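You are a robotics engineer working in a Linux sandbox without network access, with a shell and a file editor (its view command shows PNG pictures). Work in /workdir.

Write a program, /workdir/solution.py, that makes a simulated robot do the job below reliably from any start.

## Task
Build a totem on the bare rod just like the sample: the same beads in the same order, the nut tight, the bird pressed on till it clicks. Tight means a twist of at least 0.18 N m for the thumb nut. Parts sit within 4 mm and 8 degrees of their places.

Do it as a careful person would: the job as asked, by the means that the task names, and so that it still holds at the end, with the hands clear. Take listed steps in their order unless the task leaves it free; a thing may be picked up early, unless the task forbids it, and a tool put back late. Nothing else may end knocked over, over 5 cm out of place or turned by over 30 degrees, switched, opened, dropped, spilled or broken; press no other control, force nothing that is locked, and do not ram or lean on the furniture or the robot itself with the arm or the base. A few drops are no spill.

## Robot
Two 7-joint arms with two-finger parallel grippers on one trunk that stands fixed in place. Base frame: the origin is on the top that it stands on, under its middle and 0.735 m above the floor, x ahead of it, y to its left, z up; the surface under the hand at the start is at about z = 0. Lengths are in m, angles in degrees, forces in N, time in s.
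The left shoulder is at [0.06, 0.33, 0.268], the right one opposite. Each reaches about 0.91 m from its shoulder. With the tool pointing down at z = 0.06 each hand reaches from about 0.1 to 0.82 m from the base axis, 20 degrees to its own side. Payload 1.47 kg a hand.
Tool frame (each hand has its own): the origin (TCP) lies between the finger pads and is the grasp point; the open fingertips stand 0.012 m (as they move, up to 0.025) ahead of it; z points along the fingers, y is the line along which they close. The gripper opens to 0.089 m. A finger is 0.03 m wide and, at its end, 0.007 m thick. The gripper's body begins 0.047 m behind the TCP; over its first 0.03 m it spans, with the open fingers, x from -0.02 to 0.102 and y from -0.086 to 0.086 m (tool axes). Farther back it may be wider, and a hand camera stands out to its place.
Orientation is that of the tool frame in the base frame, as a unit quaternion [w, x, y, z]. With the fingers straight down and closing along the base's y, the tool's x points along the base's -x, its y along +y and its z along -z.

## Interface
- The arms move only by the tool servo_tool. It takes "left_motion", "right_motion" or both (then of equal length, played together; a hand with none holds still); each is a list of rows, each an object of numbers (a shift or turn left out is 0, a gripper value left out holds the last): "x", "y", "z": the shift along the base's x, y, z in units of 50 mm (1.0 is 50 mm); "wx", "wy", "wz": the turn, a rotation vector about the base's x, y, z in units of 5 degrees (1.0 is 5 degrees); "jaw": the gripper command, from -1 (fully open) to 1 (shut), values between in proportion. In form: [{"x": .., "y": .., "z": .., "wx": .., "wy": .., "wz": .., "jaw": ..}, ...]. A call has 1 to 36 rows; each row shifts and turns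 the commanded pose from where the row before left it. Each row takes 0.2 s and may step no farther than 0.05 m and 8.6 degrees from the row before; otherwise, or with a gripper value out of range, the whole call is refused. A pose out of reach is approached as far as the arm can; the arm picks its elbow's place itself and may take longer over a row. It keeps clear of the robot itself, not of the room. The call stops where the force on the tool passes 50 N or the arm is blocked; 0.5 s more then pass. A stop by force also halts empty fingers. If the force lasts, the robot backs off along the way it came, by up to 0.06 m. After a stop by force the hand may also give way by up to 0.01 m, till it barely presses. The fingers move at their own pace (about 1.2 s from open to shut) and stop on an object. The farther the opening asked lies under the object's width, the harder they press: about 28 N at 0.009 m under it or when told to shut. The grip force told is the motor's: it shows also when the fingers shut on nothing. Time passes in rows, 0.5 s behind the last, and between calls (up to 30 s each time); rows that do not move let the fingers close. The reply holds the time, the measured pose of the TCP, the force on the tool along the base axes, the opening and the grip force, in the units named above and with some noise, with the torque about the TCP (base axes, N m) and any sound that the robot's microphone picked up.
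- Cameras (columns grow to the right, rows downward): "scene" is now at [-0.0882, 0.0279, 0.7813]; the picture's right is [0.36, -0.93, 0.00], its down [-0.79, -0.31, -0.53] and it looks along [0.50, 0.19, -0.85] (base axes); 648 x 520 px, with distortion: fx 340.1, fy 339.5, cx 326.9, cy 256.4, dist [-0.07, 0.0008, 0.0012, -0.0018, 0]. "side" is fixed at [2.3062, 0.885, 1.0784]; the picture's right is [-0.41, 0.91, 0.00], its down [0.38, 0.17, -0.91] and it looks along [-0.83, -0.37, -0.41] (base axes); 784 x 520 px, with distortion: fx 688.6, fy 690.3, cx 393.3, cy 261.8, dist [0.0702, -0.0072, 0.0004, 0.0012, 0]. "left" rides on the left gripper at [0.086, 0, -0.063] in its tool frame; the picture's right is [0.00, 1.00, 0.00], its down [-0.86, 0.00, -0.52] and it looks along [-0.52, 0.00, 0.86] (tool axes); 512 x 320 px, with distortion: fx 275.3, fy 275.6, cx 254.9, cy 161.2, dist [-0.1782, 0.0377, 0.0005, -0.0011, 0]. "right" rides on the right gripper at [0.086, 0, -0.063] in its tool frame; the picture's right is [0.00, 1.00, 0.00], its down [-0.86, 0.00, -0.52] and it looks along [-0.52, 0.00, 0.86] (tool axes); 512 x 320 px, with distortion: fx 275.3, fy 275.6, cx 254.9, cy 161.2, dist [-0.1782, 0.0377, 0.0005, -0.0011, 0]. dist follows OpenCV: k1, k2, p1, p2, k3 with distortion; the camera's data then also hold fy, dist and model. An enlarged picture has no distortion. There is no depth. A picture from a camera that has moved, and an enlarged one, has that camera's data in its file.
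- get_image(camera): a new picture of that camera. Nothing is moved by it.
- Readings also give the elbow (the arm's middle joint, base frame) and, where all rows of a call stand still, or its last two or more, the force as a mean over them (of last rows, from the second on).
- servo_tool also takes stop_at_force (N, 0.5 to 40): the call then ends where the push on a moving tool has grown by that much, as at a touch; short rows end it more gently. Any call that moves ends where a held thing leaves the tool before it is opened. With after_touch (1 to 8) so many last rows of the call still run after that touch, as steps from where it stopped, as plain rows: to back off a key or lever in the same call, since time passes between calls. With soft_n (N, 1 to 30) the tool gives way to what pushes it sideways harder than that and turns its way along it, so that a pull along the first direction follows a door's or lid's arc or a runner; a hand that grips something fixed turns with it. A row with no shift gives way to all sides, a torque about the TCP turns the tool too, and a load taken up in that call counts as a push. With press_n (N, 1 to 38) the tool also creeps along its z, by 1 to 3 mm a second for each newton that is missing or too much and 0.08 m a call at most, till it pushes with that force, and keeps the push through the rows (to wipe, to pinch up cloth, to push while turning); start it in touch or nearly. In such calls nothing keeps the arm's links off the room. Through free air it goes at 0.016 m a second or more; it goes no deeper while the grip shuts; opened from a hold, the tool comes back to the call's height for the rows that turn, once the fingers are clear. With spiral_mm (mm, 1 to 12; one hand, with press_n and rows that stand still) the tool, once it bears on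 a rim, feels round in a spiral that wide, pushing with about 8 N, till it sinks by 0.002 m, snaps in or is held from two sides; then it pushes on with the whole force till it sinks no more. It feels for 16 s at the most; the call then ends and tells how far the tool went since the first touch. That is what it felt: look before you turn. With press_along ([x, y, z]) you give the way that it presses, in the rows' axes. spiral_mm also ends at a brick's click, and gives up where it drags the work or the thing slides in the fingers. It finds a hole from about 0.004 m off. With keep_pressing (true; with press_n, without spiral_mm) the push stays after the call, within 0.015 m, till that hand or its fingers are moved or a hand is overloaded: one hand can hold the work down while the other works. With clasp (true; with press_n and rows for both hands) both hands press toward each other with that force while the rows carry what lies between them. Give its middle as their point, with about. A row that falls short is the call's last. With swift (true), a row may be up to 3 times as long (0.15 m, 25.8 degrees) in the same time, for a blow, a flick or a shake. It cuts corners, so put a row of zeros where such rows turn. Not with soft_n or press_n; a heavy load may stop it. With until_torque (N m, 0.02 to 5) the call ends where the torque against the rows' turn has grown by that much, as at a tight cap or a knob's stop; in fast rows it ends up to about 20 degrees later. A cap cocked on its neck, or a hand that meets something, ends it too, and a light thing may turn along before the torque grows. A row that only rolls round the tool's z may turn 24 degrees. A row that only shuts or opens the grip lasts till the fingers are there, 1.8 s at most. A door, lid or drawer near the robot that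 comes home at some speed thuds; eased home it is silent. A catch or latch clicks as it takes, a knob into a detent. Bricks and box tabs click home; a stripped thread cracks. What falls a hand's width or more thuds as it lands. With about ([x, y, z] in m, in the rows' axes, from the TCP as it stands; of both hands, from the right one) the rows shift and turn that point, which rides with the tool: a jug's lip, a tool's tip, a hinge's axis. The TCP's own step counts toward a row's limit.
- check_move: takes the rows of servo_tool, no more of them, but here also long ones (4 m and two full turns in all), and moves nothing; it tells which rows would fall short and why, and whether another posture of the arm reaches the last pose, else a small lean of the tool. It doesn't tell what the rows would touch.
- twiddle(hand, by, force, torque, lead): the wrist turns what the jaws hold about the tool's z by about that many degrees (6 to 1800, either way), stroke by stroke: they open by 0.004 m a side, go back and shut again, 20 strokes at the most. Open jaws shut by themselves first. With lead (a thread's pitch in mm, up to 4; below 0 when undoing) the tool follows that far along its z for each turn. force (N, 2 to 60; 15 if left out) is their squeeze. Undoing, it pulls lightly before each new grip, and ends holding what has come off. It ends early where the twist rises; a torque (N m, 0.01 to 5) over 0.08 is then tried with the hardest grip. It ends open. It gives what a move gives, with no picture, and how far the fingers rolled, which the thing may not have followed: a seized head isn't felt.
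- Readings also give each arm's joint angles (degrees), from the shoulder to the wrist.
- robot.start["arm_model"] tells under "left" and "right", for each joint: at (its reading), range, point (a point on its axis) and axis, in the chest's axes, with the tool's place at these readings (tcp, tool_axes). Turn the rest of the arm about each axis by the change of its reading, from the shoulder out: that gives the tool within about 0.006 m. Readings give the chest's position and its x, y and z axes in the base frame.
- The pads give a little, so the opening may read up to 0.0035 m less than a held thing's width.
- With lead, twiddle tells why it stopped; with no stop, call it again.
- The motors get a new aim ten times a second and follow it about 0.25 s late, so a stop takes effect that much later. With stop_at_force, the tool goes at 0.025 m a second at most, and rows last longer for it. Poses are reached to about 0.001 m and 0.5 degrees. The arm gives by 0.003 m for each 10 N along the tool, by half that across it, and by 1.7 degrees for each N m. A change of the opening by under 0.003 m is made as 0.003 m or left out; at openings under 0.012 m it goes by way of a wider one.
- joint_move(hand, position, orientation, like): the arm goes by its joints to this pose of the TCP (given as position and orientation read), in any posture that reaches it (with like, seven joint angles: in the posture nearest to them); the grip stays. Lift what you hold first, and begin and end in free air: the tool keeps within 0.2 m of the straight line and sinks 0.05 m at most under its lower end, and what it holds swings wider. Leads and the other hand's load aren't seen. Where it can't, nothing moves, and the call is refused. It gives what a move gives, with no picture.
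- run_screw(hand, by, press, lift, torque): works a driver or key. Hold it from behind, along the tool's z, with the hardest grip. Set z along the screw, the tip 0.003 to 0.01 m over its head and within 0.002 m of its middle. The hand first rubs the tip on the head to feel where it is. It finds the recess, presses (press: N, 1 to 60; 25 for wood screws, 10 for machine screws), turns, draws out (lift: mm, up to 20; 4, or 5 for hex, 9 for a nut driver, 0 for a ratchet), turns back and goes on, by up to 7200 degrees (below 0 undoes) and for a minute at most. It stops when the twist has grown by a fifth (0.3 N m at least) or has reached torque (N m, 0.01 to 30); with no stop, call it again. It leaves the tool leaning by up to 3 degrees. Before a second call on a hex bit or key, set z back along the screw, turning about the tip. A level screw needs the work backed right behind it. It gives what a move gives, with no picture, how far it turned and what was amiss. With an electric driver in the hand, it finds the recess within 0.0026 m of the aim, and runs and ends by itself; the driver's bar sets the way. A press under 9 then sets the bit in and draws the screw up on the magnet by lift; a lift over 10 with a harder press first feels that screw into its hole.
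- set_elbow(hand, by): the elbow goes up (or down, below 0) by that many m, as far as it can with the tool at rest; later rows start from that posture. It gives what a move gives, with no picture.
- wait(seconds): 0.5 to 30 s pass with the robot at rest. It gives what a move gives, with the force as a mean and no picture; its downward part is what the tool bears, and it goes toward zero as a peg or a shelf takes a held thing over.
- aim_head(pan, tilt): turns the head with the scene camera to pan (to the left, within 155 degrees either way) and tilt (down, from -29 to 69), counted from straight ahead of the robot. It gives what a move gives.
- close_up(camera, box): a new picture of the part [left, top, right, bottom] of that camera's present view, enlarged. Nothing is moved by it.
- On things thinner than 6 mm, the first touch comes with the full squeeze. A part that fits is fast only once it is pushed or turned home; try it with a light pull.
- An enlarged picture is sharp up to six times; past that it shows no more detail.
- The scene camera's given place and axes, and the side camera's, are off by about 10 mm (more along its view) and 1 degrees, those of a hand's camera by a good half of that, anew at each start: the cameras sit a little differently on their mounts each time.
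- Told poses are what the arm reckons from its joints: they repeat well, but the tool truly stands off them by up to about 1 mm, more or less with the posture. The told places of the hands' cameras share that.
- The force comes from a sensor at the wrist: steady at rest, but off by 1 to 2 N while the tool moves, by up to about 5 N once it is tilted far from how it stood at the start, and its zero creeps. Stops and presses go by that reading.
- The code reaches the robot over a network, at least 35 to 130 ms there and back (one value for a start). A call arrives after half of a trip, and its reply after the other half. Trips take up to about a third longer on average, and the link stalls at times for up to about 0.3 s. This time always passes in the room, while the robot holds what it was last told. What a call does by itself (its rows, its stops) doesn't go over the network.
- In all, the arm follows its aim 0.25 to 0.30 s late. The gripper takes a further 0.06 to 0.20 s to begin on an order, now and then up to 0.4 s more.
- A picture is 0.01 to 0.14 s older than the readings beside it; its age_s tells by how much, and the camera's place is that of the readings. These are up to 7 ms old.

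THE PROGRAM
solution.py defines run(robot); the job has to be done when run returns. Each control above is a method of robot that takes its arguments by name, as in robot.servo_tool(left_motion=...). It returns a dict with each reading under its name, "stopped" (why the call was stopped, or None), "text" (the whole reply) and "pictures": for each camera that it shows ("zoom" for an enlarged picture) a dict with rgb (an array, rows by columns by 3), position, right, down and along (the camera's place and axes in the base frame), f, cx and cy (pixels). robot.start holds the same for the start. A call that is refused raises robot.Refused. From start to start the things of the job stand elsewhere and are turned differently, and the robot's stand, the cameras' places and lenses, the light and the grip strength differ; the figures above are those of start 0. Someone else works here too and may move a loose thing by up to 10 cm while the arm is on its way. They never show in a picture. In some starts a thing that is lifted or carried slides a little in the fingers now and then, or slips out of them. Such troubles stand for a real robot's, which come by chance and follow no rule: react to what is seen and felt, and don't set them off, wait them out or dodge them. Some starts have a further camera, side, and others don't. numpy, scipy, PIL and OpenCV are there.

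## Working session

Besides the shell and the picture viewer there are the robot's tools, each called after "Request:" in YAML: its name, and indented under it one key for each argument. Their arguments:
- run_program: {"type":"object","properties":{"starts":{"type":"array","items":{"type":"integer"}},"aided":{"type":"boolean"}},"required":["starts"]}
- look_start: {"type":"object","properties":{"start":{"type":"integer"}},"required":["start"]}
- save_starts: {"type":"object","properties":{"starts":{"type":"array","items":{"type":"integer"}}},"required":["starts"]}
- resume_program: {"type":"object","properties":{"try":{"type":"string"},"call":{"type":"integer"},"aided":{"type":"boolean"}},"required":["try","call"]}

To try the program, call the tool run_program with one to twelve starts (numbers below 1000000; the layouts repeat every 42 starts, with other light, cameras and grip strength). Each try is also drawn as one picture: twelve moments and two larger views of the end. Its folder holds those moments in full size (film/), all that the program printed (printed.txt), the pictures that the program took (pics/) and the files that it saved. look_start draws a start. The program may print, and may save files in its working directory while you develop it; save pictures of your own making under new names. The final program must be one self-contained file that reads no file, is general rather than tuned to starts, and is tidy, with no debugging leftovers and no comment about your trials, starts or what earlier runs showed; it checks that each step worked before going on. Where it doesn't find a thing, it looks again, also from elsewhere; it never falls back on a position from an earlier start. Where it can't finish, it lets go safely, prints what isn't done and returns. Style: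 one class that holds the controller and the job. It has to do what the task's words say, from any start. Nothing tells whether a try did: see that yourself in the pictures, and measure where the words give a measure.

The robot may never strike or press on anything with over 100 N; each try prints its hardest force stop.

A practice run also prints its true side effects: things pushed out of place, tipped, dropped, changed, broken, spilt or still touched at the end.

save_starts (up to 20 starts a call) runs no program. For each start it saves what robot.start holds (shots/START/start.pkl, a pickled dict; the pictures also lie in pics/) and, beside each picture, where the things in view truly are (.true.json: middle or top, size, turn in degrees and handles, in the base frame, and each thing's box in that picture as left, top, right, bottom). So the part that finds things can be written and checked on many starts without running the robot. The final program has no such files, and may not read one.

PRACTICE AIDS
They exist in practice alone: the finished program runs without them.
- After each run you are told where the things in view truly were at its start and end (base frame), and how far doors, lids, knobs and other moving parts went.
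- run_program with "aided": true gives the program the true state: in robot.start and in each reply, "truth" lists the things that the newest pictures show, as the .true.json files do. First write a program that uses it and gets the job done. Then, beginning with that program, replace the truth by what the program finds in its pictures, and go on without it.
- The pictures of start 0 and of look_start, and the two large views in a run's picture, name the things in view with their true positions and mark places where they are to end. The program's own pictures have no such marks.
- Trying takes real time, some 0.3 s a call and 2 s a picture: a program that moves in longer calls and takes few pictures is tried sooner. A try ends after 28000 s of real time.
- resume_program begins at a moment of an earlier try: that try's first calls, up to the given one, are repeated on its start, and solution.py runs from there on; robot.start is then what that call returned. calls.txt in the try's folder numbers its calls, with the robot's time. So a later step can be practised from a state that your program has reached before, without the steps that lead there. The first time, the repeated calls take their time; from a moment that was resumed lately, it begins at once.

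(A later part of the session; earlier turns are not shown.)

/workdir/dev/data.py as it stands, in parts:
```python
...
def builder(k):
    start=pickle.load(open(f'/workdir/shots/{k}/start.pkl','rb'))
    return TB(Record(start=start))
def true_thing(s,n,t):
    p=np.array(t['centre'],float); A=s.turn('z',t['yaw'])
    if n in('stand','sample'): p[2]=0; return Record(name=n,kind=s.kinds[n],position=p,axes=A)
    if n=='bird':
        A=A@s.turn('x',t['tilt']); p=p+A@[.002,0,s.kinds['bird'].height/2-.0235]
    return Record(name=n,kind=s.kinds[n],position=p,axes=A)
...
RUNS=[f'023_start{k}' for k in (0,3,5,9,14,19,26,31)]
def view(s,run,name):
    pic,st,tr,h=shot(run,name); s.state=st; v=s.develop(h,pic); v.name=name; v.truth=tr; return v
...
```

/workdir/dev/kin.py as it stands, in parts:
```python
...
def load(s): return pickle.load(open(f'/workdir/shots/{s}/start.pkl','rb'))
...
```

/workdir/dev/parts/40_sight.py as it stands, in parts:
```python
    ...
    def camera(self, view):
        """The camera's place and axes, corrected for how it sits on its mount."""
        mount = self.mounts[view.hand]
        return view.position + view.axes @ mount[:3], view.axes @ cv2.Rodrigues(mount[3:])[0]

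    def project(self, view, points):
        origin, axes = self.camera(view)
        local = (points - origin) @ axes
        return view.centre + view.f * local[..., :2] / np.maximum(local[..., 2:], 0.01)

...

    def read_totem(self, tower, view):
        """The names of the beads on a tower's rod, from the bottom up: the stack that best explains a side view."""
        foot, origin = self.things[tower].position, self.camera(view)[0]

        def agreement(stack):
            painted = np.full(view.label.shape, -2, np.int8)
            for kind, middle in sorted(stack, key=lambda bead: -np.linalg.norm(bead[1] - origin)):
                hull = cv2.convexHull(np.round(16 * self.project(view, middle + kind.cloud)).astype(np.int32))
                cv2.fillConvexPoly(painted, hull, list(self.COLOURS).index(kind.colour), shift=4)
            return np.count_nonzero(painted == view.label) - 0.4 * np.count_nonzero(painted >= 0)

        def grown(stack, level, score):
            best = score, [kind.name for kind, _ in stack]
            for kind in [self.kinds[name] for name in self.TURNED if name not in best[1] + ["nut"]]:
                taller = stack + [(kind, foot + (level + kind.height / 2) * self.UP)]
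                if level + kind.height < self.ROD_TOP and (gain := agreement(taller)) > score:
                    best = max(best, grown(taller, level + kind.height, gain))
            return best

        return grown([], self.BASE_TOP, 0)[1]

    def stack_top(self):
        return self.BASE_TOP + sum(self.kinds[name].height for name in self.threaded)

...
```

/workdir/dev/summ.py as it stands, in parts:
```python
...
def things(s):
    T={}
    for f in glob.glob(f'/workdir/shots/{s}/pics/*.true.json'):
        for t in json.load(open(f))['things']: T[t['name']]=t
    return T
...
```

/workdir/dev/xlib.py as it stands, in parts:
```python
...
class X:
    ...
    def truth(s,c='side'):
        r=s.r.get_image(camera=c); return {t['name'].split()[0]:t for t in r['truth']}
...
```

```bash
cd /workdir/dev; cat rd.py rd2.py idt.py cal.py; ls ../runs/023_start0 | head -100 | tr '\n' ' '; cat summ.py mont.py
```

```text
from data import *
import time
M=pickle.load(open('/tmp/mounts.pkl','rb')); good='ball saucer melon drum diamond bell berry'.split()
for run in RUNS:
    k=int(run.split('start')[1]); s=builder(k); V=[view(s,run,n) for n in('R1','R2')]; print(k,[(round(b.score,2),round(float(b.greyness),2)) for b in s.grey_blocks(V)]); s.mounts=M[k]; view(s,run,'L1'); v=view(s,run,'sample'); out=[]
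    for v in (v,*V):
      t0=time.time()
      for i in range(5):
        S=s.things['sample']=true_thing(s,'sample',v.truth['sample']); S.position+=np.random.randn(3)*[.003,.003,.002]
        r=s.read_totem('sample',v); out.append(1 if r==good else ' '.join(x[:3] for x in r))
      out.append('%.1fs'%((time.time()-t0)/5))
    print('   ',out)
from data import *
PAL=np.array([(160,120,70),(128,128,128),(0,200,200),(0,140,0),(0,0,255),(255,120,220),(255,0,0),(255,128,0),(255,255,0),(0,0,0)],np.uint8)
M=pickle.load(open('/tmp/mounts.pkl','rb')); ims=[]
for k in (31,14):
    s=builder(k); s.mounts=M[k]; run=f'023_start{k}'; view(s,run,'R1'); view(s,run,'L1'); v=view(s,run,'sample'); S=s.things['sample']=true_thing(s,'sample',v.truth['sample'])
    u=s.project(v,S.position+[0,0,.16]).astype(int); L=[v.rgb.clip(0,255).astype(np.uint8),PAL[v.label]]
    for second in('saucer','cone'):
        level=.045; st=[]; sc=[]
        for n in f'ball {second} melon drum diamond bell berry'.split():
            K=s.kinds[n]; st.append((K,S.position+[0,0,level+K.height/2])); level+=K.height; painted=np.full(v.label.shape,-1,np.int8)
            for kind,m in sorted(st,key=lambda b:-np.linalg.norm(b[1]-v.position)):
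                cv2.fillConvexPoly(painted,cv2.convexHull(np.round(16*s.project(v,m+kind.cloud)).astype(np.int32)),list(s.COLOURS).index(kind.colour),shift=4)
            sc.append(int(((painted==v.label)&(painted>=0)).sum()-.4*(painted>=0).sum()))
        L.append(PAL[painted]); print(k,second,sc)
    ims+=[cv2.resize(a[u[1]-100:u[1]+100,u[0]-27:u[0]+27],None,fx=4,fy=4,interpolation=0) for a in L]
cv2.imwrite('/tmp/m.png',np.hstack(ims)[:,:,::-1])
from data import *
import time
REF=pickle.load(open('mounts.pkl','rb'))
for run in RUNS:
    k=int(run.split('start')[1]); s=builder(k)
    V=[view(s,run,n) for n in 'R1 R2 L0 L1 L2 L3'.split() if os.path.exists(f'/workdir/runs/{run}/{n}.pkl')]; tr=V[-1].truth
    t0=time.time(); B=s.grey_blocks(V[:2]); C=[(round(b.score,2),round(s.colourful(b,V[:2]),2)) for b in B]; ok=s.find_towers(V[:2]); B=list(s.things.values()); t1=time.time()
    def err(t): 
        T=true_thing(s,t.kind.name,tr[t.kind.name]); return np.linalg.norm(T.position-t.position)*1000
    print(k,'%.1fs'%(t1-t0),[(b.kind.name,round(b.score,2),round(err(b))) for b in B],ok,C,[b.round(2) for b in s.balance.values()])
    for b in B[::-1]: s.things[b.kind.name]=b
    s.adjust(list(s.things.values()),V,s.RESTING,spans=(12,10,8,6,4,3),mounts=True)
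    old=s.best_fit; F=[]
    def spy(*a): F.append(old(*a)); return F[-1]
    s.best_fit=spy
    names=s.identify([*s.TURNED,'bird'],V); t2=time.time()
    s.adjust(list(s.things.values()),V,s.RESTING,spans=(4,3,2,2),mounts=True)
    print('   %.1fs'%(t2-t1),' '.join('%s %.2f/%.0f'%(n[:4],t.score,err(t)) for n,t in s.things.items()),set(tr)-set(s.things))
    print('   wrong:',[(f.kind.name,round(f.score,2)) for f in F if err(f)>10 and f.score>.3])
    if os.path.exists(f'/workdir/runs/{run}/sample.pkl'): print('   ',s.read_totem('sample',view(s,run,'sample')))
from data import *
import time
REST=np.array([.02,.02,1e-4,1e-3,1e-3,.3]); REF=pickle.load(open('mounts.pkl','rb'))
M={}; ALL=[]; SL=[]; NOF=len(sys.argv)>2
for run in RUNS:
    k=int(run.split('start')[1]); s=builder(k)
    V=[view(s,run,n) for n in sys.argv[1].split() if os.path.exists(f'/workdir/runs/{run}/{n}.pkl')]
    tr=V[-1].truth; T={n:true_thing(s,n,t) for n,t in tr.items()}; P0={n:t.position.copy() for n,t in T.items()}
    s.things={n:T[n] for n in('stand','sample')}
    t0=time.time(); s.adjust(list(T.values()),V,REST,spans=(10,8,5,3,2,2),mounts=True); t0=time.time()-t0
    E=np.array([T[n].position-P0[n] for n in T])*1000; d={h:s.mounts[h]-REF[k][h] for h in s.HANDS}
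    print(k,'dL',(d['left'][:3]*1000).round(1),np.degrees(d['left'][3:]).round(2),'dR',(d['right'][:3]*1000).round(1),np.degrees(d['right'][3:]).round(2),'err mean',E.mean(0)[:2].round(1),'sd',E.std(0)[:2].round(1),'max %.1f'%np.abs(E).max(),list(T)[np.abs(E).max(1).argmax()])
    M[k]=dict(s.mounts); s.threaded=[]; line=''
    for n in 'ball saucer melon drum diamond bell berry nut'.split():
        if not os.path.exists(f'/workdir/runs/{run}/{n}_over.pkl'): continue
        g=view(s,run,n+'_grip'); P0_,A0=s.pose('left'); B=true_thing(s,n,g.truth[n]); B.position[2]=B.kind.height/2
        if NOF: g.robot=g.robot[g.robot[:,3]>.01]
        B.position[:2]+=np.random.randn(2)*.002; s.adjust([B],[g],REST,spans=(12,8,4,2.5,2)); e0=(B.position-g.truth[n]['centre'])@A0*1000
        v=view(s,run,n+'_over'); t=v.truth[n]; P1,A1=s.pose('left')
        if t['centre'][2]<.2 or abs(A1[2,2])<.99: continue
        if NOF: v.robot=v.robot[v.robot[:,3]>.01]
        B.position=P1+A1@A0.T@(B.position-P0_); B.axes=A1@A0.T@B.axes; b0=B.position.copy()
        s.threaded=[m for m in v.truth if m not in('stand','sample',n) and .05<v.truth[m]['centre'][2]]
        S=true_thing(s,'stand',v.truth['stand']); rel0=t['centre']-S.position-[0,0,.288+B.kind.height/2]
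        s.adjust([B],[v],np.array([.0003,.0003,.01,.05,.05,.05]),spans=(12,8,4,2.5,2)); tilt=np.degrees(s.spin(A1@A0.T@s.turn('z',g.truth[n]['yaw']),B.axes)@A1)
        SL.append(np.r_[(B.position-b0)@A1*1000,tilt[:2]])
        if np.abs(SL[-1]).max()>1.7: print('      moved',k,n,SL[-1].round(1),t['tilt'])
        if np.linalg.norm(B.position-b0)<.002 and np.linalg.norm(tilt[:2])<2.5: B.position=b0; B.axes=np.eye(3)
        v.robot=np.vstack([v.robot,[*B.position,B.kind.reach]])
        S.position=T['stand'].position.copy(); s.adjust([S],[v],np.array([.005,.005,.0007,.002,.002,.05]),spans=(5,4,3,2,2))
        rel=B.position-B.axes[:,2]*B.kind.height/2-S.position-S.axes[:,2]*.288; d=(rel-rel0)@s.pose('left')[1]*1000; ALL.append(d)
        line+=' %s %s'%(n[:4],d.round(1))
    print('   ',line)
print(np.mean(ALL,0),np.std(ALL,0),'slide',np.median(SL,0),np.median(np.abs(SL),0)*1.5)
pickle.dump(M,open('/tmp/mounts.pkl','wb'))
L1.pkl L1.png L2.pkl L2.png L3.pkl L3.png R1.pkl R1.png R2.pkl R2.png ball_at.pkl ball_at.png ball_grip.pkl ball_grip.png ball_over.pkl ball_over.png ball_pre.pkl ball_pre.png bell_at.pkl bell_at.png bell_grip.pkl bell_grip.png bell_on.pkl bell_on.png bell_over.pkl bell_over.png bell_pre.pkl bell_pre.png berry_at.pkl berry_at.png berry_grip.pkl berry_grip.png berry_on.pkl berry_on.png berry_over.pkl berry_over.png berry_pre.pkl berry_pre.png bird_look.pkl bird_look.png calls.txt drum_at.pkl drum_at.png drum_grip.pkl drum_grip.png drum_on.pkl drum_on.png drum_over.pkl drum_over.png drum_pre.pkl drum_pre.png film film.png melon_at.pkl melon_at.png melon_grip.pkl melon_grip.png melon_on.pkl melon_on.png melon_over.pkl melon_over.png melon_pre.pkl melon_pre.png nut_look.pkl nut_look.png pics printed.txt rod0.pkl rod0.png rod1.pkl rod1.png rod2.pkl rod2.png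 sample.pkl sample.png sampleZ.pkl sampleZ.png saucer_at.pkl saucer_at.png saucer_grip.pkl saucer_grip.png saucer_on.pkl saucer_on.png saucer_over.pkl saucer_over.png saucer_pre.pkl saucer_pre.png solution.py import json,glob,pickle,sys
import numpy as np
def things(s):
    T={}
    for f in glob.glob(f'/workdir/shots/{s}/pics/*.true.json'):
        for t in json.load(open(f))['things']: T[t['name']]=t
    return T
if __name__=='__main__':
  for s in list(range(45))+[84]:
    T=things(s)
    d=pickle.load(open(f'/workdir/shots/{s}/start.pkl','rb'))
    print('START',s,list(d['pictures']),d['left_position'],d['right_position'],d.get('head pan, tilt'),d['chest position'])
    for n,t in sorted(T.items()):
        if s<6 or 'bead' not in n: print('   ',n,t['centre'],t['size'],t['yaw'],t['tilt'],t['foot_top_z'])
import sys,cv2,numpy as np,glob
d=sys.argv[1]; cols=int(sys.argv[2]); names=sys.argv[3:]
if not d.startswith('/'): d=sorted(glob.glob(f'/workdir/runs/{d}*'))[-1]
fs=[f for n in names for f in sorted(glob.glob(f'{d}/{n}.png'))]
ims=[]
for f in fs:
    a=cv2.imread(f); k=min(512/a.shape[1],320/a.shape[0]); a=cv2.resize(a,None,fx=k,fy=k,interpolation=cv2.INTER_AREA)
    t=np.zeros((320,512,3),np.uint8); t[:a.shape[0],:a.shape[1]]=a[:320,:512]; cv2.putText(t,f.split('/')[-1][:-4],(3,16),0,.6,(0,0,255),2); ims.append(t)
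while len(ims)%cols: ims.append(ims[0]*0)
M=np.vstack([np.hstack(ims[i:i+cols]) for i in range(0,len(ims),cols)])
if M.shape[1]>1600: M=cv2.resize(M,None,fx=1600/M.shape[1],fy=1600/M.shape[1],interpolation=cv2.INTER_AREA)
cv2.imwrite('/tmp/m.png',M)
```

View /workdir/start0/pics/000_side.png

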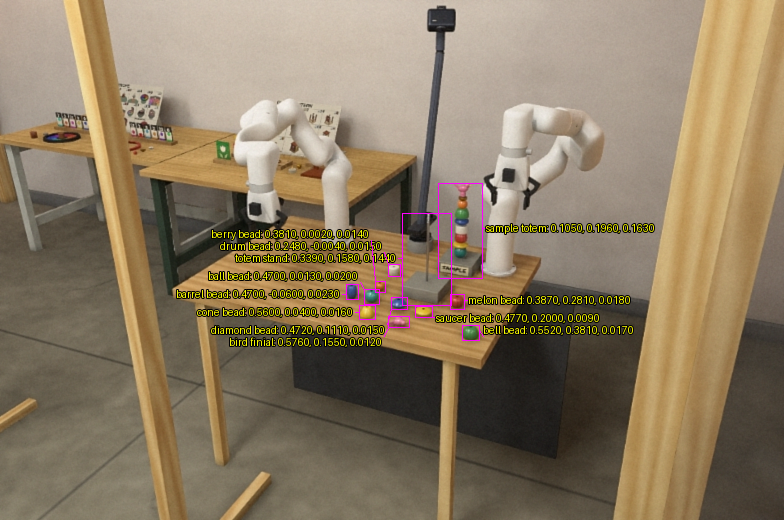

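```bash
cd /workdir/dev; python3 - <<'E'
p='parts/40_sight.py'; s=open(p).read()
a=s.index("    def read_totem"); b=s.index("    def stack_top")
s=s[:a]+'''    def read_totem(self, tower, view):
        """The names of the beads on a tower's rod, from the bottom up: the stack that best explains a side view."""
        foot, origin = self.things[tower].position, self.camera(view)[0]

        def agreement(stack):
            painted = np.full(view.label.shape, -2, np.int8)
            for kind, middle in sorted(stack, key=lambda bead: -np.linalg.norm(bead[1] - origin)):
                hull = cv2.convexHull(np.round(16 * self.project(view, middle + kind.cloud)).astype(np.int32))
                cv2.fillConvexPoly(painted, hull, list(self.COLOURS).index(kind.colour), shift=4)
            return np.array([np.count_nonzero(painted == view.label), np.count_nonzero(painted >= 0)])

        def grown(stack, level, pixels):
            best = pixels @ (1, -0.4), [kind.name for kind, _ in stack]
            for kind in [self.kinds[name] for name in self.TURNED if name not in best[1] + ["nut"]]:
                taller = stack + [(kind, foot + (level + kind.height / 2) * self.UP)]
                if level + kind.height < self.ROD_TOP and ((more := agreement(taller)) - pixels) @ (1, -0.12) > 0:
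                    best = max(best, grown(taller, level + kind.height, more))
            return best

        return grown([], self.BASE_TOP, np.zeros(2))[1]

'''+s[b:]
open(p,'w').write(s)
E
python3 cal.py "R1 R2 L0 L1 L2 L3" >/dev/null; python3 rd.py
```

```text
0 [(np.float64(0.74), 0.97), (np.float64(0.46), 0.67), (np.float64(0.25), 0.51), (np.float64(0.3), 0.4), (np.float64(0.28), 0.4), (np.float64(0.25), 0.38)]
    [1, 1, 1, 1, 1, '0.2s', 'dru', 'bal con dru', 'dru', 'bal con dru', 'bal con dru', '0.1s', 'dru', 'dru', 'dru', 'dru', 'dru', '0.0s']
3 [(np.float64(0.61), 0.97), (np.float64(0.67), 0.8), (np.float64(0.24), 0.77), (np.float64(0.3), 0.46), (np.float64(0.23), 0.43), (np.float64(0.22), 0.41), (np.float64(0.3), 0.41)]
    [1, 1, 1, 1, 1, '0.3s', 1, 1, 'bal con mel dru dia bel ber', 1, 1, '0.2s', 1, 1, 1, 'bal con mel dru dia bel ber', 1, '0.3s']
5 [(np.float64(0.7), 0.97), (np.float64(0.68), 0.82), (np.float64(0.29), 0.81), (np.float64(0.32), 0.46), (np.float64(0.22), 0.42), (np.float64(0.28), 0.42)]
    [1, 1, 1, 1, 1, '0.2s', 1, 1, 1, 1, 1, '0.2s', 1, 1, 1, 1, 1, '0.3s']
9 [(np.float64(0.66), 0.96), (np.float64(0.71), 0.81), (np.float64(0.26), 0.77), (np.float64(0.25), 0.44), (np.float64(0.26), 0.41)]
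    [1, 1, 1, 1, 1, '0.2s', 1, 1, 'bal con mel dru dia bel ber', 1, 'bal con mel dru dia bel ber', '0.2s', 1, 1, 1, 1, 1, '0.2s']
14 [(np.float64(0.65), 0.96), (np.float64(0.6), 0.85), (np.float64(0.27), 0.71), (np.float64(0.29), 0.6), (np.float64(0.2), 0.44), (np.float64(0.23), 0.41), (np.float64(0.32), 0.39)]
    [1, 1, 1, 1, 1, '0.2s', 1, 1, 'bal con mel dru dia bel ber', 1, 1, '0.2s', 'bal dru', 'bal dru', 'bal dru', 'bal dru', 'bal dru', '0.0s']
19 [(np.float64(0.59), 0.95), (np.float64(0.65), 0.83), (np.float64(0.32), 0.81), (np.float64(0.35), 0.43), (np.float64(0.25), 0.43), (np.float64(0.22), 0.42), (np.float64(0.25), 0.41)]
    [1, 1, 1, 1, 1, '0.2s', 1, 1, 1, 1, 1, '0.3s', 1, 1, 'bal con mel dru dia bel ber', 1, 1, '0.3s']
26 [(np.float64(0.5), 0.96), (np.float64(0.57), 0.81), (np.float64(0.21), 0.77), (np.float64(0.32), 0.46), (np.float64(0.22), 0.43), (np.float64(0.24), 0.42)]
    [1, 1, 1, 1, 'bal con mel dru dia bel ber', '0.2s', 1, 1, 1, 'con sau mel dru dia bel ber', 1, '0.3s', 1, 1, 1, 1, 1, '0.2s']
31 [(np.float64(0.52), 0.96), (np.float64(0.23), 0.82), (np.float64(0.5), 0.77), (np.float64(0.22), 0.56), (np.float64(0.32), 0.46), (np.float64(0.22), 0.4)]
    [1, 1, 1, 1, 1, '0.1s', 1, 1, 1, 1, 1, '0.2s', 'bal con mel dru dia bel ber', 1, 1, 1, 'bal con mel dru dia bel ber', '0.2s']
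```

```bash
cd /workdir/dev; python3 - <<'E'
p='parts/40_sight.py'; s=open(p).read()
a=s.index("    def read_totem"); b=s.index("    def stack_top")
s=s[:a]+'''    def read_totem(self, tower, view):
        """The names of the beads on a tower's rod, from the bottom up: the stack that best explains a side view."""
        foot, origin = self.things[tower].position, self.camera(view)[0]

        def agreement(stack):
            painted = np.full(view.label.shape, -2, np.int8)
            for kind, middle in sorted(stack, key=lambda bead: -np.linalg.norm(bead[1] - origin)):
                hull = cv2.convexHull(np.round(16 * self.project(view, middle + kind.cloud)).astype(np.int32))
                cv2.fillConvexPoly(painted, hull, list(self.COLOURS).index(kind.colour), shift=4)
            return np.count_nonzero(painted == view.label), np.count_nonzero(painted >= 0)

        def grown(stack, level):
            right, painted = agreement(stack)
            best = right - 0.4 * painted, [kind.name for kind, _ in stack]
            for kind in [self.kinds[name] for name in self.TURNED if name not in best[1] + ["nut"]]:
                bead = kind, foot + (level + kind.height / 2) * self.UP
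                if level + kind.height < self.ROD_TOP and np.dot(agreement([bead]), (1, -0.12)) > 0:
                    best = max(best, grown(stack + [bead], level + kind.height))
            return best

        return grown([], self.BASE_TOP)[1]

'''+s[b:]
open(p,'w').write(s)
E
python3 rd.py | grep -v float64
```

```text
    [1, 1, 1, 1, 1, '0.2s', 'bal con dru', 'bal sau mel dru', 'bal con dru', 'bal con dru', 'bal con dru', '0.1s', 'dru', 'dru', 'dru', 'dru', 'dru', '0.0s']
    [1, 1, 1, 1, 1, '0.2s', 'bal con mel dru dia bel ber', 1, 'bal con mel dru dia bel ber', 'bal con mel dru dia bel ber', 1, '0.2s', 1, 'bal con mel dru dia bel ber', 1, 1, 1, '0.4s']
    [1, 1, 1, 1, 1, '0.1s', 1, 1, 1, 1, 1, '0.2s', 1, 1, 1, 1, 1, '0.2s']
    [1, 1, 1, 1, 1, '0.1s', 1, 1, 'bal con mel dru dia bel ber', 1, 1, '0.2s', 1, 1, 1, 1, 1, '0.3s']
    [1, 1, 1, 1, 1, '0.1s', 1, 1, 1, 'bal con mel dru dia bel ber', 1, '0.2s', 'bal dru', 'bal dru', 'bal dru', 'bal dru', 'bal dru', '0.0s']
    [1, 1, 1, 1, 1, '0.1s', 1, 1, 1, 1, 1, '0.3s', 1, 1, 1, 1, 1, '0.3s']
    [1, 1, 1, 1, 1, '0.2s', 1, 1, 1, 1, 'con sau mel dru dia bel ber', '0.3s', 1, 1, 1, 1, 1, '0.3s']
    [1, 1, 1, 1, 1, '0.1s', 1, 1, 1, 1, 1, '0.3s', 1, 1, 1, 1, 1, '0.3s']
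```

```bash
cd /workdir/dev; cat > rd3.py <<'E'
from data import *
M=pickle.load(open('/tmp/mounts.pkl','rb')); good='ball saucer melon drum diamond bell berry'.split()
PAL=np.array([(160,120,70),(128,128,128),(0,200,200),(0,140,0),(0,0,255),(255,120,220),(255,0,0),(255,128,0),(255,255,0),(0,0,0)],np.uint8)
def sc(s,v,foot,names):
    level=.045; st=[]
    for n in names: K=s.kinds[n]; st.append((K,foot+[0,0,level+K.height/2])); level+=K.height
    painted=np.full(v.label.shape,-1,np.int8)
    for kind,m in sorted(st,key=lambda b:-np.linalg.norm(b[1]-v.position)):
        cv2.fillConvexPoly(painted,cv2.convexHull(np.round(16*s.project(v,m+kind.cloud)).astype(np.int32)),list(s.COLOURS).index(kind.colour),shift=4)
    return int(((painted==v.label)&(painted>=0)).sum()-.4*(painted>=0).sum()),painted
ims=[]
for run in RUNS:
    k=int(run.split('start')[1]); s=builder(k); s.mounts=M[k]; view(s,run,'R1');view(s,run,'L1'); v=view(s,run,'sample'); S=true_thing(s,'sample',v.truth['sample'])
    o=s.camera(v); d=S.position+[0,0,.16]-o[0]; print(k,'dist %.2f pitch %.0f'%(np.linalg.norm(d),np.degrees(np.arccos(-d[2]/np.linalg.norm(d)))),end=' ')
    for dz in (-.006,-.003,0,.003,.006):
        print([sc(s,v,S.position+[0,0,dz],n)[0] for n in (good,['ball','cone']+good[2:])],end=' ')
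    print()
    u=s.project(v,S.position+[0,0,.18]).astype(int); P=sc(s,v,S.position,good)[1]
    ims+=[cv2.resize(a[u[1]-110:u[1]+110,u[0]-24:u[0]+24],None,fx=4,fy=4,interpolation=0) for a in (v.rgb.clip(0,255).astype(np.uint8),PAL[P])] if k in(0,9,26,31) else []
cv2.imwrite('/tmp/m.png',np.hstack(ims)[:,:,::-1])
E
python3 rd3.py
```

```text
0 dist 0.35 pitch 69 [1903, 1711] [2395, 1362] [2533, 930] [2228, 386] [1700, -106] 
3 dist 0.37 pitch 70 [1210, 1829] [1656, 1542] [2090, 1222] [2234, 810] [1965, 316] 
5 dist 0.36 pitch 70 [1560, 1690] [2003, 1363] [2320, 1010] [2155, 531] [1730, 61] 
9 dist 0.37 pitch 69 [1326, 1766] [1791, 1471] [2192, 1137] [2207, 697] [1894, 213] 
14 dist 0.36 pitch 70 [1294, 1795] [1759, 1480] [2187, 1130] [2292, 750] [1973, 274] 
19 dist 0.35 pitch 70 [1296, 1678] [1718, 1384] [2049, 1053] [2087, 632] [1804, 135] 
26 dist 0.35 pitch 70 [1519, 1686] [1960, 1354] [2279, 953] [2148, 460] [1760, -53] 
31 dist 0.37 pitch 70 [1100, 1750] [1537, 1472] [1938, 1179] [2158, 816] [1929, 357] 
```

View /tmp/m.png

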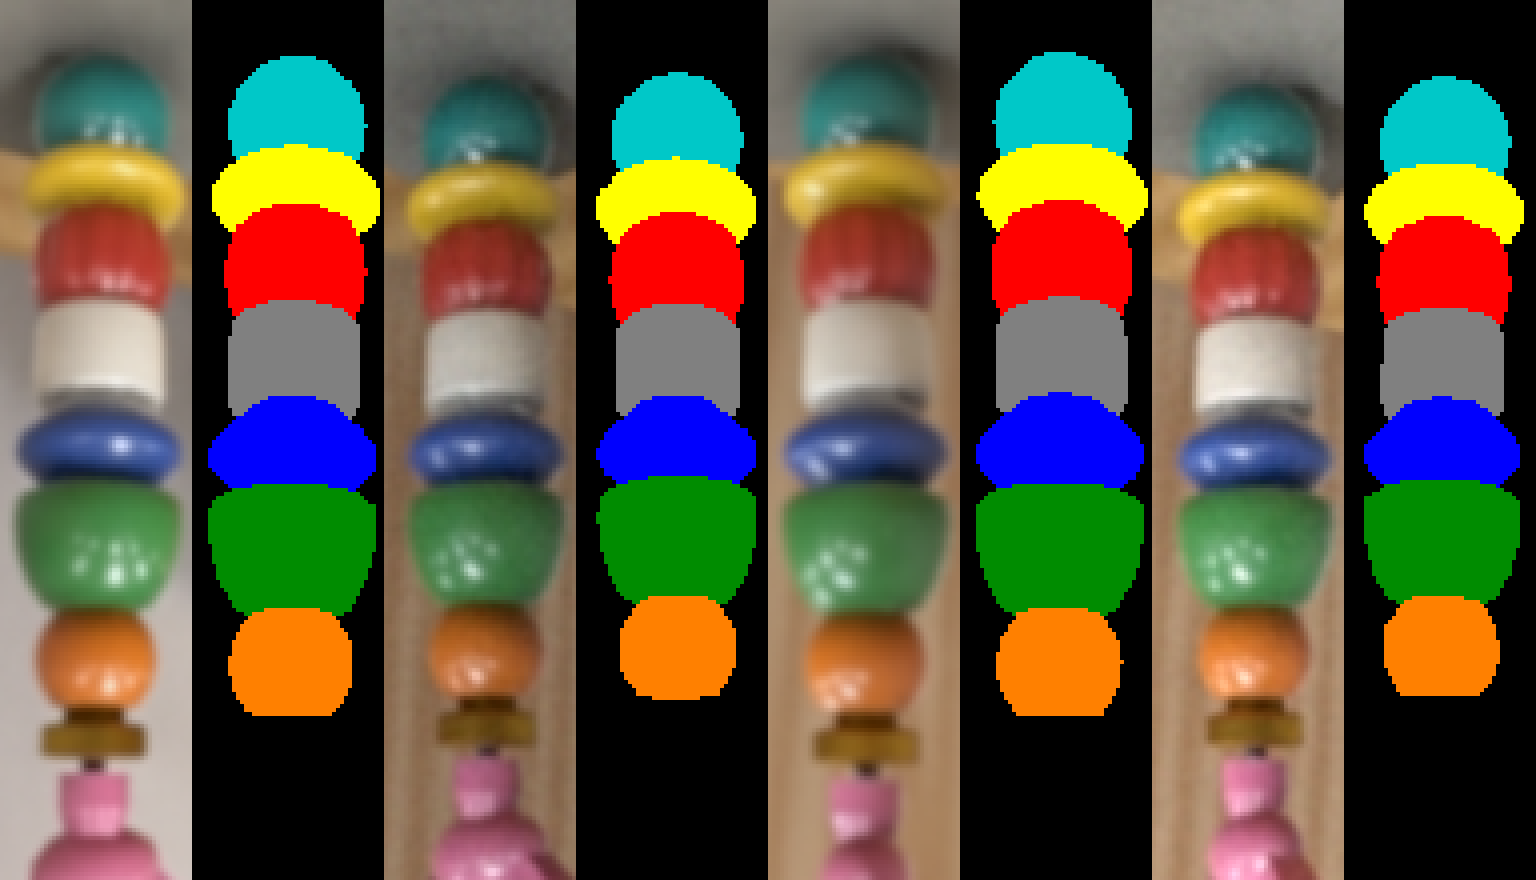

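```bash
cd /workdir/dev; python3 - <<'E'
p='parts/40_sight.py'; s=open(p).read()
s=s.replace("        return grown([], self.BASE_TOP)[1]\n","        return max(grown([], self.BASE_TOP + error) for error in (-0.004, 0, 0.004))[1]\n")
open(p,'w').write(s)
E
python3 rd.py | grep -v float64; ls ../runs | tail -8; for d in ../runs/025*; do echo $d; cut -c1-230 $d/printed.txt | head -48; done
```

```text
    [1, 1, 1, 1, 1, '0.4s', 'bal sau mel dru', 'bal sau mel dru', 'bal sau mel dru', 'bal sau mel dru', 'bal sau mel dru', '0.3s', 'dru', 'dru', 'dru', 'dru', 'dru', '0.2s']
    [1, 1, 1, 1, 1, '0.6s', 1, 1, 1, 1, 1, '0.9s', 1, 1, 1, 1, 1, '1.1s']
    [1, 1, 1, 1, 1, '0.4s', 1, 1, 1, 1, 1, '0.8s', 1, 1, 1, 1, 1, '0.9s']
    [1, 1, 1, 1, 1, '0.4s', 1, 1, 1, 1, 1, '0.9s', 1, 1, 1, 1, 1, '1.1s']
    [1, 1, 1, 'bal con mel dru dia bel ber', 1, '0.5s', 1, 1, 1, 1, 1, '0.8s', 'bal dru', 'bal dru', 'bal dru', 'bal dru', 'bal dru', '0.0s']
    [1, 1, 1, 1, 1, '0.4s', 1, 1, 1, 1, 1, '0.9s', 1, 1, 1, 1, 1, '1.0s']
    [1, 1, 1, 1, 1, '0.5s', 1, 1, 1, 1, 1, '0.6s', 1, 1, 1, 1, 1, '1.0s']
    [1, 1, 1, 1, 1, '0.3s', 1, 1, 1, 1, 1, '0.6s', 1, 1, 1, 1, 1, '0.9s']
023_start31
023_start5
023_start9
024_start3
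024_start31
025_start19
025_start3
025_start31
../runs/025_start19
ball now -0 lean 50 fall 0.000 yaw 240.0 5.3s
  pivoted F [ 1.7  2.2 -1.5] tilt 4 slip [ 1.346  -0.3987  0.2204] [0.443, 0.192, 0.144]
  lowered False [ 0.9  1.2 -1.9] above seat 193.0 3
  lowered False [0.6 0.9 0.5] above seat 2.0 4
saucer now -0 lean 50 fall 0.000 yaw 200.0 8.9s
  pivoted F [ 0.2 -0.2 -1.7] tilt 4 slip [ 0.4023 -0.5214  0.9988] [0.443, 0.192, 0.144]
  lowered True [-0.3  0.3  2.8] above seat 1.0 4
melon now 0 lean 50 fall 0.000 yaw 160.0 8.7s
  pivoted F [ 1.   0.  -1.8] tilt 1 slip [ 0.451  -0.1612 -0.204 ] [0.443, 0.192, 0.144]
  lowered False [ 1.1 -0.3 -0.3] above seat 0.0 1
drum now 15 lean 14.924942115632646 fall 0.078 yaw 40.0 8.7s
  lowered True [ 0.4  0.1 -0.2] above seat 78.0 0
diamond now 0 lean 0.06228894901541076 fall 0.049 yaw 60.0 6.2s
  lowered True [ 0.2 -0.1 -0.1] above seat 49.0 0
bell now 0 lean 0.3241626099207102 fall 0.019 yaw 80.0 5.5s
  lowered True [ 0.4  0.1 -0.3] above seat 19.0 0
berry now 0 lean 0.0 fall 0.000 yaw 100.0 7.1s
161 servo l 232.0 [0.4429, 0.1925, 0.2601] F [0.8, -0.5, 2.7] T [0.02, -0.08, 0.0] o 0.0356 28.3 ['the left tool went since the first touch: [-0.0018, -0.0006, 0.0001]']
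../runs/025_start3
ball now 0 lean 50 fall 0.000 yaw 20.0 8.3s
  pivoted F [0.1 0.  0.1] tilt 2 slip [-0.0543 -0.5081 -0.2225] [0.499, 0.217, 0.144]
  lowered False [-0.5  0.3  1.7] above seat 2.0 1
saucer now 0 lean 50 fall 0.000 yaw 100.0 6.5s
  pivoted F [ 0.8 -0.2 -0.6] tilt 5 slip [ 0.0199 -0.2205 -0.2661] [0.499, 0.217, 0.144]
  lowered False [ 0.6 -0.2  0.7] above seat 1.0 5
melon now -0 lean 50 fall 0.000 yaw 140.0 7.3s
  pivoted F [-1.4 -1.5  0.1] tilt 4 slip [ 0.4357  0.2346 -0.1458] [0.499, 0.217, 0.144]
  lowered False [-1.4 -1.8 -3.7] above seat 116.0 4
  lowered False [-1.  -1.1 -3.6] above seat 115.0 4
  lowered False [-1.5 -2.  -1.7] above seat 115.0 4
80 servo l 104.0 [0.5045, 0.2138, 0.2426] F [0.5, -0.1, -0.2] T [0.03, 0.06, 0.05] o 0.0595 0.1 ['heard: thud']
81 servo l 105.1 [0.5285, 0.194, 0.2686] F [0.7, -0.3, -0.1] T [0.05, 0.08, 0.05] o 0.0595 0.1 ['left hand out of reach, approached as far as the arm can: row 2 (row 2: the arm is stretched; short by 0.01 m and 0.0 degrees)']
drum now -0 lean -0.09089566279889673 fall 0.079 yaw 140.0 7.5s
101 servo l 132.7 [0.4989, 0.2161, 0.2525] F [0.4, 0.0, -0.2] T [-0.01, 0.06, 0.01] o 0.0408 26.9 ['the left tool went since the first touch: [-0.0001, 0.0004, -0.0613]']
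  lowered True [-0.3 -0.1 -0.1] above seat 78.0 1
diamond now -0 lean -0.3241645554735502 fall 0.049 yaw 140.0 9.0s
  lowered True [ 0.1 -0.1  0. ] above seat 48.0 0
bell now -0 lean -0.0 fall 0.019 yaw 140.0 6.0s
  lowered True [-0.1  0.  -0.2] above seat 19.0 0
berry now -0 lean -0.0 fall 0.000 yaw 180.0 7.1s
  lowered False [-0.1 -0.1  0.9] above seat 0.5 0
../runs/025_start31
ball now 0 lean 50 fall 0.000 yaw 220.0 5.3s
  pivoted F [ 0.  -1.7  0.6] tilt 4 slip [0.3172 0.2054 0.2785] [0.468, 0.266, 0.144]
  lowered False [ 0.6  0.2 -1.8] above seat 172.0 4
  lowered False [-0.1  0.3 -3.6] above seat 171.0 4
  lowered False [  1.5   0.7 -10.6] above seat 168.0 4
31 servo l 39.5 [0.472, 0.2693, 0.239] F [0.2, -0.3, -1.9] T [-0.09, 0.2, -0.04] o 0.0616 0.1 ['heard: thud']
saucer now -0 lean 50 fall 0.000 yaw 220.0 7.5s
  pivoted F [ 0.1  0.1 -1.5] tilt 4 slip [-0.054   0.3099  1.4947] [0.468, 0.266, 0.144]
  lowered False [-0.4  0.1 -0.4] above seat 1.0 4
melon now 0 lean 50 fall 0.000 yaw 180.0 7.7s
  pivoted F [ 0.4 -1.3 -2. ] tilt 3 slip [ 0.3574 -0.0475 -0.1566] [0.468, 0.266, 0.144]
  lowered False [ 0.5 -0.7  0.3] above seat 1.0 3
drum now -0 lean -0.11072642233866564 fall 0.079 yaw 180.0 8.2s
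97 servo l 142.2 [0.4659, 0.2654, 0.2416] F [0.4, -0.5, 0.4] T [-0.01, 0.0, 0.0] o 0.0408 26.2 ['the left tool went since the first touch: [-0.0019, -0.0013, 0.0]']
diamond now 15 lean 14.829563329722372 fall 0.049 yaw 40.0 9.4s
  lowered True [0.1 0.1 0.1] above seat 49.0 0
bell now -15 lean -15.060506695976134 fall 0.019 yaw 340.0 7.2s
  lowered True [-0.7  0.   0.1] above seat 19.0 0
berry now 0 lean 0.17172370354668035 fall 0.000 yaw 300.0 7.8s
  lowered True [-1.3 -0.2  3.3] above seat 0.5 0
```

```bash
cd /workdir; sed -n '/^def run/,$p' runs/023_start0/solution.py; grep -l twiddle runs/*/calls.txt; 
```

```text
def run(robot):
    s=Aid(robot); h='right'; known=s.things; s.things={}; s.blind=True
    p,R=s.pose(h); s.move(h,np.r_[p[:2],.41])
    for i,y in enumerate((125,90,55)):
        known.update(s.things); s.things={}
        if s.watch([h],[.35,.25,.1],[.65,.7],[45,35],[y,y-10,y+10]): s.shot(h,f'R{i}')
        else: print('no view R',i)
    known.update(s.things); s.things=known
    s.park(h); h='left'
    for i,(t,y) in enumerate((((.3,.05),300),((.6,.05),20),((.55,.35),100),((.25,.4),190))):
        if s.watch([h],[*t,0],[.5,.55,.6],[20,30,10],np.arange(-40,41,20)+y): s.shot(h,f'L{i}')
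        else: print('no view L',i)
    S=s.things['sample'].position
    g=s.watch(s.HANDS,S+[0,0,.16],[.36,.42,.5],[70,60,50])
    if g: zoom(s,g,[S+[0,0,.04],S+[0,0,.33]],'sample')
    else: print('no sample view')
    S=s.things['stand'].position
    yaw=np.arange(0,360,20.); 
    for i in range(3):
        r=s.reach([h],np.tile(S+[0,0,.325],(len(yaw),1)),s.facing(yaw),yaw*0,spare=('stand',))
        if r: s.shot(h,f'rod{i}'); y=yaw[r[1]]; yaw=yaw[np.abs((yaw-y+180)%360-180)>85]
        if not len(yaw): break
    for n in 'ball saucer melon drum diamond bell berry'.split():
        try:
            s.pick(h,n)
        except TypeError: print('cannot pick',n); continue
        H=s.held[h].kind.height; s.over(h,.288+.035+H/2); s.shot(h,n+'_over'); t=s.truth[n]
        P,A=s.pose(h); d=np.array(t['centre'])-P-A@s.held[h].position
        if np.abs(d).max()>.0025 or t['tilt']>2: print('SLID',n,d*1000,t['centre'],t['tilt'],s.opening(h))
        if s.opening(h)<.01: s.held[h]=None; s.grip(h,.08); continue
        s.shift(h,[*-d[:2],-.015]); ok=s.shift(h,[0,0,-.02-min(H+.004,.288-s.stack_top()-.002)],stop_at_force=3)
        s.grip(h,s.opening(h)+.014); s.held[h]=None; s.threaded.append(n); s.shift(h,[0,0,.06]); s.shot(h,n+'_on')
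    for n in ('bird','nut'):
        if s.watch([h],s.things[n].position,[.2,.25],[20,30,40]): s.shot(h,n+'_look')
    try:
        s.pick(h,'nut',z=.0265); s.over(h,.32,down=.03); s.shot(h,'nut_over'); s.tell('nut')
    except TypeError: print('cannot pick nut')
runs/012_start22/calls.txt
runs/013_start22/calls.txt
runs/014_start22/calls.txt
runs/015_start22/calls.txt
runs/016_start22/calls.txt
runs/017_start22/calls.txt
runs/019_start22/calls.txt
runs/022_start22/calls.txt
```

```bash
cd /workdir; for r in 012 013 014 015 016 017 019 022; do echo == $r; grep -n -i -A3 'twid' runs/${r}_start22/printed.txt | cut -c1-420 | head -14; done; grep -n twiddle runs/022_start22/calls.txt; sed -n '/^def run/,$p' runs/022_start22/solution.py
```

```text
== 012
8:169 twidd l 214.2 [0.3783, 0.1905, 0.2972] F [-0.1, -0.2, 0.3] T [0.03, -0.01, 0.01] o 0.0431 0.1 ['fingers rolled: 360.0', 'strokes: 6']
9-   TRUE nut [0.377, 0.19, 0.273] -168.0 0 [0.266, 0.28]
10-   TRUE stand [0.377, 0.19, 0.144] 46.0 0 [0.0, 0.288]
11-[-0.9834  0.1812 -0.01  ] [88.0, -43.5, -46.5, 128.7, -30.6, 84.8, -137.0]
12:172 twidd l 243.1 [0.377, 0.1914, 0.2964] F [0.0, -0.1, 0.4] T [0.0, 0.01, 0.0] o 0.042 0.0 ['fingers rolled: 360.0', 'strokes: 3']
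13-   TRUE nut [0.377, 0.19, 0.272] -167.0 0 [0.265, 0.279]
14-   TRUE stand [0.377, 0.19, 0.144] 46.0 0 [0.0, 0.288]
15-[-0.9844  0.1753 -0.0139] [85.6, -42.5, -45.2, 129.3, -29.5, 83.8, -137.9]
16:175 twidd l 272.1 [0.3777, 0.1909, 0.2957] F [-0.3, -0.2, 0.2] T [0.03, -0.05, 0.01] o 0.042 0.1 ['fingers rolled: 360.0', 'strokes: 3']
17-   TRUE nut [0.377, 0.19, 0.271] -168.0 0 [0.264, 0.278]
18-   TRUE stand [0.377, 0.19, 0.144] 46.0 0 [0.0, 0.288]
19-[-0.9844  0.1753 -0.0141] [86.2, -42.8, -45.6, 129.4, -29.8, 83.8, -137.6]
== 013
6:169 twidd l 241.6 [0.3775, 0.1903, 0.2898] F [-0.1, -0.2, 0.5] T [0.03, -0.01, 0.01] o 0.0436 0.0 ['fingers rolled: 1000.0', 'strokes: 7']
7-   TRUE nut [0.377, 0.19, 0.271] -50.0 0 [0.264, 0.278]
8-   TRUE stand [0.377, 0.19, 0.144] 46.0 0 [0.0, 0.288]
9-   TRUE berry [0.377, 0.191, 0.247] 20.0 0 [0.233, 0.26]
--
11:172 twidd l 304.6 [0.3774, 0.1904, 0.2874] F [-0.2, -0.1, 0.5] T [0.01, -0.04, 0.01] o 0.042 0.0 ['fingers rolled: 900.0', 'strokes: 6']
12-   TRUE nut [0.377, 0.19, 0.268] 130.0 0 [0.261, 0.275]
13-   TRUE stand [0.377, 0.19, 0.144] 45.0 0 [0.0, 0.288]
14-   TRUE berry [0.377, 0.191, 0.247] 20.0 0 [0.233, 0.26]
--
16:175 twidd l 341.9 [0.3776, 0.1907, 0.2862] F [-0.4, -0.2, 0.4] T [0.03, -0.06, 0.01] o 0.0425 0.1 ['fingers rolled: 271.0', 'strokes: 4', 'stopped: the twist at the wrist rose to the torque asked for']
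17-   TRUE nut [0.377, 0.19, 0.267] 177.0 0 [0.26, 0.274]
18-   TRUE stand [0.377, 0.19, 0.144] 45.0 0 [0.0, 0.288]
19-   TRUE berry [0.377, 0.191, 0.246] 19.0 0 [0.233, 0.26]
== 014
== 015
== 016
== 017
== 019
== 022
169:169 241.6 s twiddle
172:172 304.6 s twiddle
175:175 341.9 s twiddle
def run(robot):
    s=Aid(robot); h='left'; s.command('wait',seconds=.5)
    p0,R0=s.pose(h); f0=s.force(h); out=[]
    s.shot(h); n=max((t['centre'][2],n) for n,t in s.truth.items())[1]; t=s.truth[n]; print(n,t['centre'],p0)
    gap=t['foot_top_z'][0]-.288
    for d in ((2.5,0),(0,3),(-3.5,-1),(2,-4)):
        d=np.r_[d,0]/1000
        s.move(h,p0+d+[0,0,-gap+.004],R0); ok=s.shift(h,[0,0,-.011],step=.002,stop_at_force=3); t0=s.state['t']
        r=s.servo(h,[{}]*2,press_n=5,spiral_mm=5,press_along=[0,0,-1]); s.shot(h)
        out.append((d*1000,ok,round(r['t']-t0),'depth %.1f'%((p0[2]-gap-s.pose(h)[0][2])*1000),s.force(h)-f0,s.truth[n]['centre'],s.truth[n]['tilt'],s.truth['stand']['centre'],r['text'].split('\n')[-1][:150]))
        s.move(h,np.r_[s.pose(h)[0][:2],p0[2]-gap+.01])
    for o in out: print(*o)
```

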